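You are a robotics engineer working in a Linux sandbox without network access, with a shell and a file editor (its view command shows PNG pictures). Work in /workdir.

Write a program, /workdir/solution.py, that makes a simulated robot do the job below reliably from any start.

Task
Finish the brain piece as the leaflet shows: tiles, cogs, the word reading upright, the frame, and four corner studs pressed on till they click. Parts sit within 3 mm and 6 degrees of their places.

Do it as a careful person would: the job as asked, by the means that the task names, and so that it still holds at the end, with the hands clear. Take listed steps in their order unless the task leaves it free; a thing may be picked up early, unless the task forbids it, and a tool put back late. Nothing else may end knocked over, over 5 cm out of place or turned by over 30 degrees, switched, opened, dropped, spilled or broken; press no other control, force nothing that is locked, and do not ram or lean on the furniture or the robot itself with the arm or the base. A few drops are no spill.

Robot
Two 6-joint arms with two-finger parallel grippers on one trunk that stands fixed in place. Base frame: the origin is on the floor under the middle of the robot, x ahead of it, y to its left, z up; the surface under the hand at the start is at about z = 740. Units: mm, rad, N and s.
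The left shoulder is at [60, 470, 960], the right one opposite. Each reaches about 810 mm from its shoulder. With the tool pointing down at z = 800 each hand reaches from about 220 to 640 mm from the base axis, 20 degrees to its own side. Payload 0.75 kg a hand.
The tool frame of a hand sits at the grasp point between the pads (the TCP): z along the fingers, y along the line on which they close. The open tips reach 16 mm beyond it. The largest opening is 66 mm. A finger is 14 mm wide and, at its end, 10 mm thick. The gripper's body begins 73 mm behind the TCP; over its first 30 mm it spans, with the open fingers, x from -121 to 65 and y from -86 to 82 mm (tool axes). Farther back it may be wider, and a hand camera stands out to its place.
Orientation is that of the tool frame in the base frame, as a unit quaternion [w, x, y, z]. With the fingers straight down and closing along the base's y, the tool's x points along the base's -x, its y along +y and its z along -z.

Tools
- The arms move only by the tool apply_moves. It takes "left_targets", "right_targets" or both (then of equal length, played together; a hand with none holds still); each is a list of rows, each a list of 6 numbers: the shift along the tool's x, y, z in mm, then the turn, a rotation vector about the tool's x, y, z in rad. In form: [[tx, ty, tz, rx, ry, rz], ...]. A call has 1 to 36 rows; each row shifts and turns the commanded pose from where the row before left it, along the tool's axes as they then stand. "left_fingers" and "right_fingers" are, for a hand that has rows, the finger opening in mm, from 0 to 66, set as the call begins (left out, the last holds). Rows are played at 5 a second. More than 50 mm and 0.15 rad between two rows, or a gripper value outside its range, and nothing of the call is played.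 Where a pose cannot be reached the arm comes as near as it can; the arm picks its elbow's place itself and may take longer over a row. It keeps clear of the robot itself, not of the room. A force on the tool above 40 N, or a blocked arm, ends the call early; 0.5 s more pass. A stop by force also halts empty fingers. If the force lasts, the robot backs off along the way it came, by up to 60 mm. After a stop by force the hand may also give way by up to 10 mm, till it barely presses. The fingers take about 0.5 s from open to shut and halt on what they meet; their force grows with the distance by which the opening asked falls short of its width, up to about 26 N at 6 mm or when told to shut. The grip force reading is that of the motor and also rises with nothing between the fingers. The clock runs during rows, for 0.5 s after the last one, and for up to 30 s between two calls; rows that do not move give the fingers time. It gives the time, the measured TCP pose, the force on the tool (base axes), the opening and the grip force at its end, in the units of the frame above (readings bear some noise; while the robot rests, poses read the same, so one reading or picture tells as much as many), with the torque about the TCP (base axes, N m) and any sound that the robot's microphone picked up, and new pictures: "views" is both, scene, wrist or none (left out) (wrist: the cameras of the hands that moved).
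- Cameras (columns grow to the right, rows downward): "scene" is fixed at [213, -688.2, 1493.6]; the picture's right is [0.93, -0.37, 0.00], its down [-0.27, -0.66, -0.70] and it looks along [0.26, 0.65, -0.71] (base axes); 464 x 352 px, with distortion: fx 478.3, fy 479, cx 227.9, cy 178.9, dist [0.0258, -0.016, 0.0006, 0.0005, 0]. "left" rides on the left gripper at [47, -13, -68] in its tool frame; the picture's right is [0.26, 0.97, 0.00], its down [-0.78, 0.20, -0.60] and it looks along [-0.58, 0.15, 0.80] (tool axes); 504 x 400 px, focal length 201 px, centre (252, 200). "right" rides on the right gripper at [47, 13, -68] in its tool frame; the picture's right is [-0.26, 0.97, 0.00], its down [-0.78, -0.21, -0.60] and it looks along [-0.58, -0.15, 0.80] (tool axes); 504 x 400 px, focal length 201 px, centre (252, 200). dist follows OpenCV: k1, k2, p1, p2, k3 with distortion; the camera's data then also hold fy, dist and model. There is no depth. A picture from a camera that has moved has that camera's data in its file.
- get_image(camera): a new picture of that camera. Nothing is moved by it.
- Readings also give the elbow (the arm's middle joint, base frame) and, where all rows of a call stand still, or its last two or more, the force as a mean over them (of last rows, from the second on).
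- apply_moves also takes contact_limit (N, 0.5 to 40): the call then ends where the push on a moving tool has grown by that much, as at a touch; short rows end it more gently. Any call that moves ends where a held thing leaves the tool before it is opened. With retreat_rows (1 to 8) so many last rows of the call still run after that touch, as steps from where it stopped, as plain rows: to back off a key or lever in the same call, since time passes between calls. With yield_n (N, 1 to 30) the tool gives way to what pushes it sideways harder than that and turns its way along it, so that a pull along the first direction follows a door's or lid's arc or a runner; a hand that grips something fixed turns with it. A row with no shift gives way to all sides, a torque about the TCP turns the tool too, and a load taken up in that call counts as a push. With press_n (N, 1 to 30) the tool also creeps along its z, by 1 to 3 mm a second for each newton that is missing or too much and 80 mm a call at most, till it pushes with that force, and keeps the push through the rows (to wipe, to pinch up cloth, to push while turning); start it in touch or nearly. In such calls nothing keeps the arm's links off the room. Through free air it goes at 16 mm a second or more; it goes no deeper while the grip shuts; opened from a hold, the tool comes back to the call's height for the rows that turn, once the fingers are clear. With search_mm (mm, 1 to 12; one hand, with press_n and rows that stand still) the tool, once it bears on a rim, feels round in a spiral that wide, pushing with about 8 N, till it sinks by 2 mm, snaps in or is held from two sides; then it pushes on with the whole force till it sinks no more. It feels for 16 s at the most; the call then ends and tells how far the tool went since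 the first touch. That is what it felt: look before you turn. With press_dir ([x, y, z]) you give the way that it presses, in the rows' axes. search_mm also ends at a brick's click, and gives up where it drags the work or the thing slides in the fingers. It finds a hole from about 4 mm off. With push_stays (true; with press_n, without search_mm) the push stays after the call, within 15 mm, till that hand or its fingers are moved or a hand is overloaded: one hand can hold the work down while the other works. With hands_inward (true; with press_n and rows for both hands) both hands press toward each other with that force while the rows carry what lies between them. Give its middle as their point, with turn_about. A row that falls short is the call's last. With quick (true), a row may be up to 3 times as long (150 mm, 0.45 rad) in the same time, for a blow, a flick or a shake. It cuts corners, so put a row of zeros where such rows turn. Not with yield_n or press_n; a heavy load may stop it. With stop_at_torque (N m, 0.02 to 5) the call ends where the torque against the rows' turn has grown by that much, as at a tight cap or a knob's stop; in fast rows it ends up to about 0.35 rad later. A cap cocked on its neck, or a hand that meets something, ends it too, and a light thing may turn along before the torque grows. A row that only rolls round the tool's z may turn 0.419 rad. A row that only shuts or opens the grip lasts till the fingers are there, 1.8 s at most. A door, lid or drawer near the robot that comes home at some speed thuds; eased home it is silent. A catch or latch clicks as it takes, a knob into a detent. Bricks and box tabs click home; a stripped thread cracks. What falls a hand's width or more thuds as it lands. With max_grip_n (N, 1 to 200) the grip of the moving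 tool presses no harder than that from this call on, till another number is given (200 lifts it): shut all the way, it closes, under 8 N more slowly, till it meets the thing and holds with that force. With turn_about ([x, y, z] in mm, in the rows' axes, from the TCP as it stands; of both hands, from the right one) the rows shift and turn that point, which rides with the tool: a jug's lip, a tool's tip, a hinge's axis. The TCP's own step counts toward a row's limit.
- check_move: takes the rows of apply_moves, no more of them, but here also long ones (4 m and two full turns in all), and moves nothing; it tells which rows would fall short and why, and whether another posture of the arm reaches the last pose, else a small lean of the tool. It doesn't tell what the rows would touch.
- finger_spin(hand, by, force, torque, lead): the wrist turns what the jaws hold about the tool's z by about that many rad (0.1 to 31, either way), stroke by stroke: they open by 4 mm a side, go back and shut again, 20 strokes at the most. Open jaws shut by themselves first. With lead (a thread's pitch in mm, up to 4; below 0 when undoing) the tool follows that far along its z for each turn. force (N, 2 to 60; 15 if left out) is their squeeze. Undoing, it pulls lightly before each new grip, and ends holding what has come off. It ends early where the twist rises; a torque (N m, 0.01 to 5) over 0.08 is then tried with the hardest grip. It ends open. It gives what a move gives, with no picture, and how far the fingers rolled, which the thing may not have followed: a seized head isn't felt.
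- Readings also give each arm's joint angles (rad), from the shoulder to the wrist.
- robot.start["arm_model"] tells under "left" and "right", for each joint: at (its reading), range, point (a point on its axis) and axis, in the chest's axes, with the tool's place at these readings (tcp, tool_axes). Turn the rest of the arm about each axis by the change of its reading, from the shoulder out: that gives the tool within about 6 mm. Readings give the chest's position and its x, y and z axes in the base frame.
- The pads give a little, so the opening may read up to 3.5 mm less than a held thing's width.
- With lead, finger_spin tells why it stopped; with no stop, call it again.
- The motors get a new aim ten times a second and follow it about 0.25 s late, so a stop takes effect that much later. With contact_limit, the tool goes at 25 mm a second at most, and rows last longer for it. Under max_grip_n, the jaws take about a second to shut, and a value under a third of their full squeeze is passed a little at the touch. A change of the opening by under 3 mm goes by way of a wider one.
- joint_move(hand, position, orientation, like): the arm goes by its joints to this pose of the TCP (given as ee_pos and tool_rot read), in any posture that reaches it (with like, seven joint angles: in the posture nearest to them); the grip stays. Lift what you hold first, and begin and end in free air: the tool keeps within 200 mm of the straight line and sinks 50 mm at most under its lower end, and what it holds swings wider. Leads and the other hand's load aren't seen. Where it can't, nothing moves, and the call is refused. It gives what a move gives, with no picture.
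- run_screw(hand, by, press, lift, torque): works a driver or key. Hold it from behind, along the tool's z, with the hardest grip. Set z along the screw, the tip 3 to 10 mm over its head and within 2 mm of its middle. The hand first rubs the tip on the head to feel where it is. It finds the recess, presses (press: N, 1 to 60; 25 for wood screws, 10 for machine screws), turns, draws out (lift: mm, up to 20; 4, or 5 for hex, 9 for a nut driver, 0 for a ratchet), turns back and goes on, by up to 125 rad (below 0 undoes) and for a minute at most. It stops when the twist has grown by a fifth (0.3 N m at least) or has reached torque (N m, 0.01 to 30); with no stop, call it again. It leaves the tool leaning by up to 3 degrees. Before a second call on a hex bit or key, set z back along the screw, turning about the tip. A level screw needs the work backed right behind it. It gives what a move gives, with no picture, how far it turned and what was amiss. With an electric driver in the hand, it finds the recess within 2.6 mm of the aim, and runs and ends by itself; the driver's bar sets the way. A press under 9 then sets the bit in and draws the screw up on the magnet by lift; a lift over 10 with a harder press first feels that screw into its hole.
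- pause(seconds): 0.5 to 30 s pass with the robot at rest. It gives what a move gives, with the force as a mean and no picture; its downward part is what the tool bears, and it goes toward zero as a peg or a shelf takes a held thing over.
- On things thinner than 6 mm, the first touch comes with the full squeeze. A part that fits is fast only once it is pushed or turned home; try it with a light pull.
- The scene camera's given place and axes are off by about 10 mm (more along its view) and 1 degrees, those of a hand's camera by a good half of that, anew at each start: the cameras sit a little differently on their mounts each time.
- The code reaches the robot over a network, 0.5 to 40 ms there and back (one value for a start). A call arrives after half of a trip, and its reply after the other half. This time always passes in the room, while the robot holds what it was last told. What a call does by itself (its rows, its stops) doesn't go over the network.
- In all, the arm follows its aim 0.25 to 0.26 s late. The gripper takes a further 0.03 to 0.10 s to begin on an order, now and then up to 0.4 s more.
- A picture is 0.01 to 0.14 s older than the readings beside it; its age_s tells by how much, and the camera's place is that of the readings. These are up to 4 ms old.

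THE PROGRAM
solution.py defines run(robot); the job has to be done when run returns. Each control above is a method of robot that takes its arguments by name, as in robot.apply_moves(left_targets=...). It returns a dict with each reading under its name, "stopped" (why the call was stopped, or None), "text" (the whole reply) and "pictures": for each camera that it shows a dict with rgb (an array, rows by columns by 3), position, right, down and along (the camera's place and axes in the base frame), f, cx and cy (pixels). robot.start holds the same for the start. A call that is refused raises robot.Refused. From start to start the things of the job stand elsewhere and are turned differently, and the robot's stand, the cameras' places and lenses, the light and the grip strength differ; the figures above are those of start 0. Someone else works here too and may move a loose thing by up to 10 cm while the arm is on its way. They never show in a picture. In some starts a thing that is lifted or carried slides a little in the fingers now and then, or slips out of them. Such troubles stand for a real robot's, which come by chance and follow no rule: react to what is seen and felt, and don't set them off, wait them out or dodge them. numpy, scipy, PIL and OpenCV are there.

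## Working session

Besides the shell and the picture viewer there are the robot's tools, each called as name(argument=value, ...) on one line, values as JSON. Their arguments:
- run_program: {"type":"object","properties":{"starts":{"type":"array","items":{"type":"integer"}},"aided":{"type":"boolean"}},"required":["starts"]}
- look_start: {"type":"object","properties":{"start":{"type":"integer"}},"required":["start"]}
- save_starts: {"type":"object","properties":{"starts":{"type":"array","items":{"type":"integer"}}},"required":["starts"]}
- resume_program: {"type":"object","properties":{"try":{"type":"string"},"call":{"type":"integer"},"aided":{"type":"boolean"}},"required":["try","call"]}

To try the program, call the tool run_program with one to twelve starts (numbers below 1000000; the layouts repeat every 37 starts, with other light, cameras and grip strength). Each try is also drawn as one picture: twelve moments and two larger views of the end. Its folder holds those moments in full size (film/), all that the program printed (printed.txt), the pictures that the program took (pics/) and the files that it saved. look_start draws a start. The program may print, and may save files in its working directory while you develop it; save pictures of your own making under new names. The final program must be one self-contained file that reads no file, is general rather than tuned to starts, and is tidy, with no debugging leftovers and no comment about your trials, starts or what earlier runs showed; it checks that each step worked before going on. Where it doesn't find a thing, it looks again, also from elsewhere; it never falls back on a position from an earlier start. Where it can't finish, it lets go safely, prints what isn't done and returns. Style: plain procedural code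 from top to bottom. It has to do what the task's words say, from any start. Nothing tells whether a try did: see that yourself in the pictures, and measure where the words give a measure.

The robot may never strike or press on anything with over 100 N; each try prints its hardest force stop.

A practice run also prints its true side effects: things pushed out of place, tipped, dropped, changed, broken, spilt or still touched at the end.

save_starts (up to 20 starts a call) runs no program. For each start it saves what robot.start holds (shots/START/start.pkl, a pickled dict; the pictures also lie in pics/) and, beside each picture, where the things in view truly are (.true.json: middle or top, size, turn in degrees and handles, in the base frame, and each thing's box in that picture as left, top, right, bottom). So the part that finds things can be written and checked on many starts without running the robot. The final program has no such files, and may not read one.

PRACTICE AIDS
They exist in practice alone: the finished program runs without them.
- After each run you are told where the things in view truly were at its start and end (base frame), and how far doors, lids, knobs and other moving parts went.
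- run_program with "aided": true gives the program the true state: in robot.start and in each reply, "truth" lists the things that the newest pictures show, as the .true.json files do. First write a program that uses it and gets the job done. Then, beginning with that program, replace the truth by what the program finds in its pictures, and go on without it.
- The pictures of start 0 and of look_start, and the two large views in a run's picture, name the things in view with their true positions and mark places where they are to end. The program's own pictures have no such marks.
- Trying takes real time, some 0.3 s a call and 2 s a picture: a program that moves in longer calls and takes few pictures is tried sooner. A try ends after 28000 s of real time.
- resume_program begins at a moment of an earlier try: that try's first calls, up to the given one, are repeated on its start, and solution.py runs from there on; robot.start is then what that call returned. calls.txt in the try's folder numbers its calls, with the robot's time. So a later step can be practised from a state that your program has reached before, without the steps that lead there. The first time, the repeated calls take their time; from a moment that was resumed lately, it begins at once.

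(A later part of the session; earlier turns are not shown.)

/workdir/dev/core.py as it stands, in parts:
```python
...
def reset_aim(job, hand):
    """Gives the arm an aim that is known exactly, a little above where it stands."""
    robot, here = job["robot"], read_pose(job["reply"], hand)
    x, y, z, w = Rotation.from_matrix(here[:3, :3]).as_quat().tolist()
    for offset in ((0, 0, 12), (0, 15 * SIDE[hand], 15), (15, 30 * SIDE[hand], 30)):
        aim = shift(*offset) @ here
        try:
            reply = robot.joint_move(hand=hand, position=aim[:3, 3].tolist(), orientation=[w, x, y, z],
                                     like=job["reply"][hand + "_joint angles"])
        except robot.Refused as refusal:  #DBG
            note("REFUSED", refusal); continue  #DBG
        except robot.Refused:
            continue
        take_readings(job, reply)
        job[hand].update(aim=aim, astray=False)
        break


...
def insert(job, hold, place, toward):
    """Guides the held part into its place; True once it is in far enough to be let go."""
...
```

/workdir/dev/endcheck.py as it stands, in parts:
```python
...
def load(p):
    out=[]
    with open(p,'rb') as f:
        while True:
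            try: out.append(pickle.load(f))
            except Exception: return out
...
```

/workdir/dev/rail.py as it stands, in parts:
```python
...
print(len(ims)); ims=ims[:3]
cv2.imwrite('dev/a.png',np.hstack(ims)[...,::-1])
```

View /workdir/runs/037_start1006/film.png

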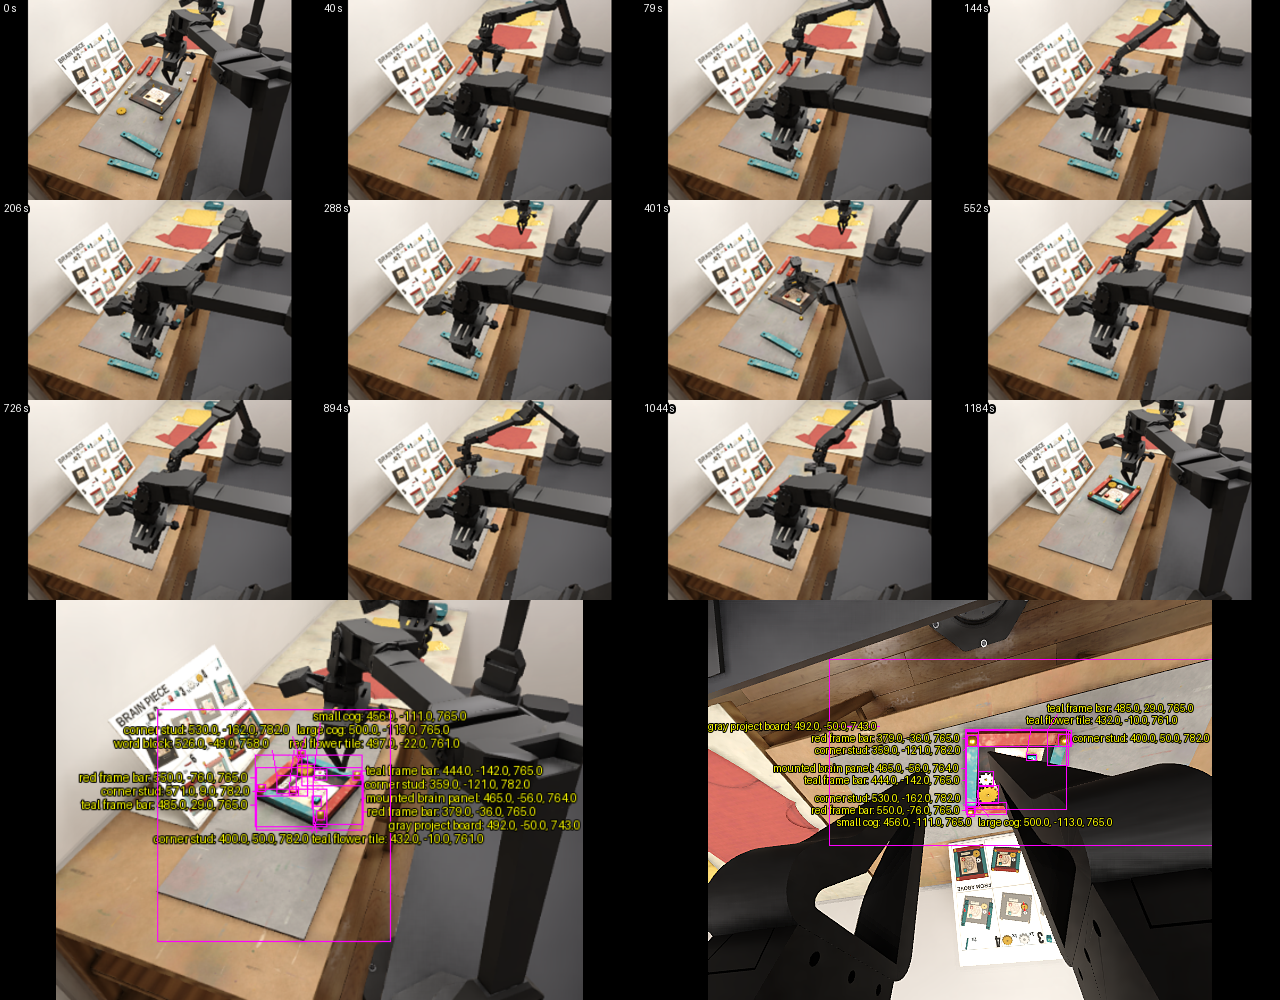

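```bash
cd /workdir; ls runs/037_start1000/pics | tail -12; ls runs/037_start1000/pics | wc -l; for s in 1006 1007 1008 1011; do echo == $s; grep -n -v "apply_moves$" runs/037_start$s/calls.txt | head -20; done; cat src/75_hand.py | grep -v DBG | sed -n 140,450p
```

```text
616_right.json
616_right.png
626_right.json
626_right.png
627_right.json
627_right.png
638_right.json
638_right.png
643_right.json
643_right.png
644_right.json
644_right.png
354
== 1006
2:2 3.8 s joint_move
4:4 7.8 s joint_move
90:90 189.6 s joint_move
94:94 200.8 s joint_move
161:161 288.6 s joint_move
169:169 316.9 s joint_move
223:223 411.7 s joint_move
225:225 417.8 s joint_move
260:260 469.2 s joint_move
288:288 515.6 s joint_move
334:334 574.4 s joint_move
379:379 634.9 s joint_move
478:478 767.3 s joint_move
482:482 777.5 s joint_move
502:502 835.1 s joint_move
649:649 1068.6 s joint_move
653:653 1079.5 s joint_move
683:683 1118.2 s joint_move
717:717 1166.6 s joint_move
721:721 1177.4 s joint_move
== 1007
2:2 3.4 s joint_move
4:4 7.7 s joint_move
63:63 140.0 s joint_move
223:223 354.6 s get_image
224:224 355.8 s joint_move
228:228 373.7 s joint_move
331:331 532.3 s joint_move
380:380 599.5 s joint_move
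384:384 609.8 s joint_move
446:446 697.4 s joint_move
480:480 741.1 s joint_move
512:512 782.0 s joint_move
516:516 791.1 s joint_move
548:548 837.2 s joint_move
580:580 879.2 s joint_move
582:582 884.2 s joint_move
586:586 895.5 s joint_move
== 1008
2:2 3.8 s joint_move
4:4 7.7 s joint_move
60:60 134.5 s joint_move
90:90 177.2 s joint_move
130:130 227.0 s joint_move
132:132 232.8 s joint_move
352:352 579.8 s get_image
353:353 580.8 s joint_move
397:397 643.9 s joint_move
485:485 766.7 s joint_move
548:548 847.9 s joint_move
552:552 857.0 s joint_move
615:615 940.6 s joint_move
== 1011
2:2 3.8 s joint_move
4:4 7.7 s joint_move
62:62 136.1 s joint_move
95:95 181.4 s joint_move
135:135 231.7 s joint_move
177:177 288.1 s joint_move
219:219 353.4 s joint_move
278:278 438.2 s joint_move
323:323 496.1 s joint_move
409:409 606.0 s joint_move
474:474 688.5 s joint_move
538:538 771.9 s joint_move
        hold.update(pose=fit["pose"], match=fit["match"])
    return seen


def let_go(job, hand, opening):
    """Opens the fingers and draws them up along their pads."""
    send(job, hand, [], opening=opening)
    tool = tool_now(job, hand)
    move(job, hand, [shift(*35 * unit(UP - tool[2, 1] * tool[:3, 1])) @ tool], stride=12)


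def pick(job, thing, plan):
    """Takes a part; returns how it is held, or None with the hand empty and clear of it."""
    hand, grasp, kind = plan["hand"], plan["grasp"], thing["kind"]
    up = (thing["pose"] @ resting_frame(thing))[:3, 2]
    above, opening = shift(*20 * up), min(plan["width"] + 2 * plan["gap"], 66)
    view = travel(job, hand, raised(above @ thing["pose"] @ grasp, 30), opening=66, look=True)
    if not still_there(job, thing, view):
        return None
    view = move(job, hand, [above @ thing["pose"] @ grasp], opening=opening, look=True)
    if not still_there(job, thing, view):
        return None
    tool = thing["pose"] @ grasp
    for _ in range(2):
        lower(job, hand, shift(*TIP), tool @ shift(*TIP), 4.5, 0, up[:2] / up[2])
        bear(job, hand, np.zeros(6))
        left = -remaining(job, hand, shift(*TIP), tool @ shift(*TIP))[0][2]
        if left < 2.2:
            break
    if left < 4:
        send(job, hand, [], opening=0)
    if left >= 4 or job["clicked"] or not holding(job, hand) or job[hand]["width"] > plan["width"] + 3:
        let_go(job, hand, opening)
        return None
    hold = {"hand": hand, "kind": kind, "pose": inverse(tool_now(job, hand)) @ thing["pose"], "origin": tool,
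            "panel": job["panel"]}
    hold["pose"][1, 3] -= carry(hold["pose"] @ grasp, TIP)[1]
    measure_held(job, hold, move(job, hand, [raised(above @ tool, 15)], look=True))
    return hold


# ---------------------------------------------------------------- putting down

def load_of(hold):
    half = hold["kind"]["size"] / 2
    return carry(hold["pose"], list(product(np.linspace(-half[0], half[0], 9), (-half[1], half[1]), (0, 2 * half[2]))))


def fallen(job, hold):
    """The part that has slipped from the fingers, as it may lie below them."""
    frame = held_pose(job, hold)
    return {"kind": hold["kind"], "pose": level(*frame[:2, 3], ground_at(job, *frame[:2, 3]), yaw_of(frame))}


def set_down(job, hold, tool):
    """Puts the held part on the ground; returns it as it should now lie."""
    hand, kind = hold["hand"], hold["kind"]
    view = holding(job, hand) and travel(job, hand, raised(tool, 20), load_of(hold), 20, look=True)
    if not holding(job, hand):
        return fallen(job, hold)
    measure_held(job, hold, view)
    corners = np.vstack([carry(tool @ hold["pose"], kind["corners"]), carry(tool, hand_points(job[hand]["width"], 5))])
    lower(job, hand, np.eye(4), raised(tool, (ground_at(job, *corners[:, :2].T) - corners[:, 2]).max() - 1), 6, 1)
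    thing = {"kind": kind, "pose": held_pose(job, hold), "laid": True}
    let_go(job, hand, min(job[hand]["width"] + 11, 66))
    return thing


def hand_over(job, hold, plan):
    """Passes the held part to the other hand, which sets it down; returns it as it should now lie."""
    giver, onward = hold["hand"], plan["onward"]
    taker, tool = onward["hand"], hold["origin"]
    view = holding(job, giver) and travel(job, giver, plan["put"], load_of(hold), look=True)
    if not holding(job, giver):
        return fallen(job, hold)
    measure_held(job, hold, view)
    thing = {"kind": hold["kind"], "pose": held_pose(job, hold)}
    view = move(job, taker, [thing["pose"] @ onward["grasp"] @ shift(0, 0, -45)], opening=66, look=True)
    if still_there(job, thing, view):
        move(job, taker, [thing["pose"] @ onward["grasp"]], stride=10)
        send(job, taker, [], opening=0)
    empty = giver if abs(job[taker]["width"] - onward["width"]) < 5 else taker
    if empty == giver:
        hold, tool = dict(hold, hand=taker, pose=inverse(tool_now(job, taker)) @ thing["pose"]), onward["put"]
        hold["pose"][1, 3] -= carry(hold["pose"] @ onward["grasp"], TIP)[1]
    send(job, empty, [], opening=66)
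    move(job, empty, [tool_now(job, empty) @ shift(0, 0, -60), mirrored(empty, *REST)])
    reset_aim(job, empty)
    job[empty]["parked"] = True
    job["setbacks"] += empty == taker
    return set_down(job, hold, tool)


def put_aside(job, hold):
    """Sets the held part down on the nearest handy spot."""
    hand, world = hold["hand"], height_maps(job)
    if not holding(job, hand):
        return fallen(job, hold)
    tools = free_spots(world, hold["kind"]) @ inverse(hold["pose"])
    costs = (tool_costs(world, hand, raised(tools, 2), job[hand]["width"], 5)
             + np.linalg.norm(tools[:, :3, 3] - tool_now(job, hand)[:3, 3], axis=1) / 100)
    return set_down(job, hold, tools[np.argmin(costs)] if np.isfinite(costs).any() else hold["origin"])


# ---------------------------------------------------------------- fitting parts into their places

# How far aside of the goal each round of feeling leads, and how widely the wrist swings in it.
SEARCH = [(0.8, 0.012), (-0.8, 0.016), (1.8, 0.02), (-1.8, 0.022), (0.5, 0.026)]
SEATED = 2.5


def measure_panel(job, views, hold=None, fewest=12):
    """The panel's pose as these views show it, or None. The panel can slide, so the job's pose follows it."""
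    others = built(job)[1:] + ([(held_pose(job, hold), hold["kind"])] if hold else [])
    sights, start = [sight_of(job, view, others) for view in views], job["panel"]
    to_tool = frame_shift_matrix(inverse(view_tool(job, views[-1])) @ start)
    stiffness = to_tool.T @ held_to([2.0, 2.0, 1.2] + [0.4 * DEG] * 3) @ to_tool
    fit = fit_shape(job["panel shape"], start, sights, start, stiffness, (7, 5, 4, 3, 2, 2))
    if fit["match"] < 0.7 and fit["count"] >= 12:
        frames = [start @ level(0, 0, 0, turn * DEG) for turn in np.arange(-9, 10, 1.5)]
        slid = locate(job["panel shape"], frames, shift_grid(24, 1.5), sights, stiffness)
        fit = slid if slid["match"] > fit["match"] + 0.15 else fit
    if fit["match"] < 0.55 or fit["count"] < fewest:
        return None
    shift_panel(job, fit["pose"])
    return fit["pose"]


def find_panel(job, views, hold=None):
    """Measures the panel, and searches the views for it if it has been moved; None if they don't show it."""
    before, panel = job["panel"], measure_panel(job, views, hold)
    if panel is None:
        yaws = yaw_of(before) + np.arange(-45, 46, 3) * DEG
        score, frame = max((spot_panel(job, view, yaws) for view in views), key=lambda found: found[0])
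        shift_panel(job, frame)
        panel = measure_panel(job, views, hold, 80) if score > 0.3 else None
        shift_panel(job, before if panel is None else panel)
    return panel


def nearest_turn(kind, goal, frame):
    """The goal, turned by the part's symmetry to lie nearest to a pose."""
    turn = yaw_of(inverse(goal) @ frame)
    return goal @ level(0, 0, 0, turn if kind["turns"] == ROUND else turn - wrap(turn, 2 * np.pi / kind["turns"]))


def lift_of(kind, frame, goal):
    """How far above its seat the highest part of a part's underside is."""
    base = kind["corners"] * ([0.2, 0.2, 0] if kind["round"] else [1, 1, 0])
    return carry(inverse(goal) @ frame, base)[:, 2].max()


def in_reach(hand, tool):
    """Whether the arm can take a pose at all, with none of the margins that planning keeps."""
    joints = backward(hand, tool) / DEG
    return wrist_reach(hand, tool) < MOST_REACH + 4 and joints[1] < 72 and joints[4] < 123 and abs(joints[5]) < 173


def goal_of(job, hold, place):
    """Where the held part is to go, by the panel as its hand has last seen it."""
    return nearest_turn(hold["kind"], hold["panel"] @ place, held_pose(job, hold))


def peek(job, hold, tool):
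    """Looks for the panel from beside and above a pose that doesn't show it, and comes back to that pose over it."""
    hand, over_panel, panel = hold["hand"], inverse(job["panel"]) @ tool, None
    others = [raised(tool @ shift(0, side * 40, 0), 15) for side in (-1, 1)]
    others += [raised(shift(*back * unit(wrist_of(hand, tool) * [1, 1, 0])) @ tool, 110) for back in (-50, 0)]
    for other in others:
        if panel is None and within_limits(hand, other[None], MOST_REACH)[0]:
            panel = find_panel(job, [move(job, hand, [other], look=True)], hold)
    if panel is None or not in_reach(hand, job["panel"] @ over_panel):
        return None
    travel(job, hand, job["panel"] @ over_panel, load_of(hold), 20)
    return panel


def hover(job, hold, place, toward):
    """Brings the held part over its place and measures the panel from there; False if that fails."""
    hand, kind = hold["hand"], hold["kind"]
    for _ in range(3):
        goal = nearest_turn(kind, job["panel"] @ place, toward)
        if not (holding(job, hand) and in_reach(hand, goal @ inverse(hold["pose"]))):
            return False
        tool = raised(goal, kind["entry"] + 26) @ inverse(hold["pose"])
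        view = travel(job, hand, tool, load_of(hold), 20, look=True)
        if not (holding(job, hand) and measure_held(job, hold, view)):
            return False
        hold["panel"] = measure_panel(job, [view], hold)
        if hold["panel"] is None:
            hold["panel"] = peek(job, hold, tool)
        if hold["panel"] is None:
            return False
        off = inverse(goal_of(job, hold, place)) @ held_pose(job, hold)
        if np.linalg.norm(off[:2, 3]) < 5 and tilt_of(off) < 1.3 * DEG and abs(yaw_of(off)) < 6 * DEG:
            break
    return True


def look_closely(job, hold):
    """Measures the held part and the panel once more; either may have slid at the touch."""
    view = send(job, hold["hand"], [], look=True)
    measure_held(job, hold, view)
    others = built(job)[1:] + [(held_pose(job, hold), hold["kind"])]
    fit = track_panel(job, view, hold["panel"], 1.5, (7, 5, 4, 3, 2, 2), others)
    if fit["match"] > 0.7 and fit["count"] > 24:
        hold["panel"] = fit["pose"]
        shift_panel(job, fit["pose"])


def sink(job, hold, place, height, enough):
    """Lowers the held part to a height above its seat, feeling for the way till it is low enough.

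    Returns how high it stays. It is steered to the goal down to its entry, and guided by its seat below that.
    """
    hand, kind = hold["hand"], hold["kind"]
    for search in SEARCH + [None]:
        frame, goal = held_pose(job, hold), goal_of(job, hold, place)
        target = height - min(lift_of(kind, frame, goal) - (inverse(goal) @ frame)[2, 3], 2)
        lower(job, hand, hold["pose"], raised(goal, target), 3.5, kind["entry"] - target)
        look_closely(job, hold)
        frame, goal = held_pose(job, hold), goal_of(job, hold, place)
        left = lift_of(kind, frame, goal)
        if left < enough or not search or not holding(job, hand) or tilt_of(inverse(goal) @ frame) > 6 * DEG:
            return left
        feel(job, hand, hold["pose"], goal, *search)


def grip_higher(job, hold):
    """Takes a stud that stands on its post a little higher up, so that the fingertips keep off the frame."""
    hand, frame = hold["hand"], held_pose(job, hold)
    bear(job, hand, np.zeros(6))
    tool = raised(tool_now(job, hand), 3)
    send(job, hand, [], opening=30)
    move(job, hand, [raised(tool, 12)], stride=8)
    lower(job, hand, np.eye(4), tool, 3.5)
    bear(job, hand, np.zeros(6))
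    send(job, hand, [], opening=0)
    hold["pose"] = inverse(tool_now(job, hand)) @ frame


def press_home(job, hold, forces):
    """Presses the held stud straight down, harder and harder till it clicks."""
    hand = hold["hand"]
    for force in forces:
        if job["clicked"] or job["reply"]["stopped"]:
            break
        bear(job, hand, torques_for(job, hand, hold["pose"][:3, 3], force), (0.4, 0.7, 1, 1))


def insert(job, hold, place, toward):
    """Guides the held part into its place; True once it is in far enough to be let go."""
    hand, kind, entry = hold["hand"], hold["kind"], hold["kind"]["entry"]
    caught = max(entry - 2.4, 4.6)
    for attempt in range(3):
        if not hover(job, hold, place, toward):
            return False
        left = sink(job, hold, place, entry - 4.5, caught)
        if left < caught and entry > 10:
            left = sink(job, hold, place, 0, SEATED)
        if left < caught and kind["name"] == "stud":
            press_home(job, hold, (6, 10, 14))
            if not job["clicked"]:
                grip_higher(job, hold)
                press_home(job, hold, (6, 12, 19))
        if job["clicked"] or (left < caught and (left < SEATED + 1 or attempt or "bar" not in kind["name"])):
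            return True
        if not holding(job, hand):
            return False
        bear(job, hand, np.zeros(6))
        move(job, hand, [raised(tool_now(job, hand), entry + 15 - left)], stride=8)
    return False


def measure_seat(job, thing, goal, views):
    """Measures a part on the panel, in views that are placed by the panel itself; True if it is seated."""
    kind = thing["kind"]
    for view in views:
        fit = track_panel(job, view, job["panel"], 2, (5, 4, 3, 2, 2), built(job)[1:] + [(goal, kind)])
        if fit["match"] > 0.55:
            view["correction"] = job["panel"] @ inverse(fit["pose"])
    sights = [sight_of(job, view, built(job)) for view in views]
    snug, slack = held_to([0.7, 0.7, 0.4, 0.3 * DEG, 0.3 * DEG, 3 * DEG]), held_to([2, 2, 3, 4 * DEG, 4 * DEG, 6 * DEG])
    starts = [(goal, snug), (thing["pose"], slack)] + [(raised(goal, height), slack) for height in (0, 4, 8)]
    fits = [fit_shape(kind, start @ turn, sights, start @ turn, stiffness, (5, 4, 3, 2, 2))
            for (start, stiffness), turn in product(starts, tooth_turns(kind))]
    offs = [inverse(nearest_turn(kind, goal, fit["pose"])) @ fit["pose"] for fit in fits]
    seated = [lift_of(kind, off, np.eye(4)) < SEATED and np.linalg.norm(off[:2, 3]) < 2.5 for off in offs]
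    best = np.argmax([worth(kind, fit, sights) + 0.04 * good for fit, good in zip(fits, seated)])
    match = fits[best]["match"] * (print_match(kind, fits[best]["pose"], sights) > 0.45)
    thing.update(pose=fits[best]["pose"], measured=match > (0.45 if seated[best] else 0.65))
    askew = kind["round"] and abs(yaw_of(offs[best])) > 4 * DEG and job["setbacks"] < 4
    return seated[best] and match > 0.55 and not askew


def check_seat(job, thing, place):
    """Looks at a part that was let go in its place; True if it is seated."""
    views = look_at(job, thing)
    if views:
        find_panel(job, views)
    return measure_seat(job, thing, nearest_turn(thing["kind"], job["panel"] @ place, thing["pose"]), views)
```

```bash
cd /workdir; cat > dev/ends.py <<'E'
import sys, glob, json, numpy as np, cv2
sys.path.insert(0,'dev')
# the panel, laid flat, from the late wrist picture that shows the word best
run=sys.argv[1]; ends={l.split(';')[0]:[float(v) for v in l.split(';')[1].split()] for l in open('dev/end%s.txt'%run) if l.strip()}
tiles=[]
for s,p in ends.items():
    fs=sorted(glob.glob('runs/%s_start%s/pics/*.json'%(run,s)))[-45:]; a=np.radians(p[3]); R=np.array([[np.cos(a),-np.sin(a)],[np.sin(a),np.cos(a)]])
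    best=(-1,None)
    for f in fs:
        c=json.load(open(f)); im=cv2.imread(f[:-4]+'png')
        if 'scene' in f: continue
        u,v=np.meshgrid(np.arange(-110,110,0.7),np.arange(110,-110,-0.7)); P=np.dstack([np.dstack([u,v])@R.T+p[:2],np.full(u.shape,766.)])-c['position']
        z=P@c['along']; px=c['f']*(P@c['right'])/z+c['cx']; py=c['f']*(P@c['down'])/z+c['cy']
        flat=cv2.remap(im,px.astype('f'),py.astype('f'),cv2.INTER_CUBIC)
        m=(abs(u-22)<35)&(abs(v+58)<14); g=flat.mean(2)
        sc=(g[m]>45).mean()**3*abs(cv2.Laplacian(cv2.GaussianBlur(g,(0,0),1.2),cv2.CV_64F))[m].mean()*(g>40).mean()
        if sc>best[0]: best=(sc,flat,f)
    t=best[1].copy(); cv2.putText(t,s+' '+best[2].split('/')[-1][:3],(3,14),0,0.5,(0,255,255),1); tiles.append(t)
while len(tiles)%4: tiles.append(tiles[0]*0)
cv2.imwrite('dev/a.png',np.vstack([np.hstack(tiles[i:i+4]) for i in range(0,len(tiles),4)]))
E
python3 dev/ends.py 037
```

```text
(no output)
```

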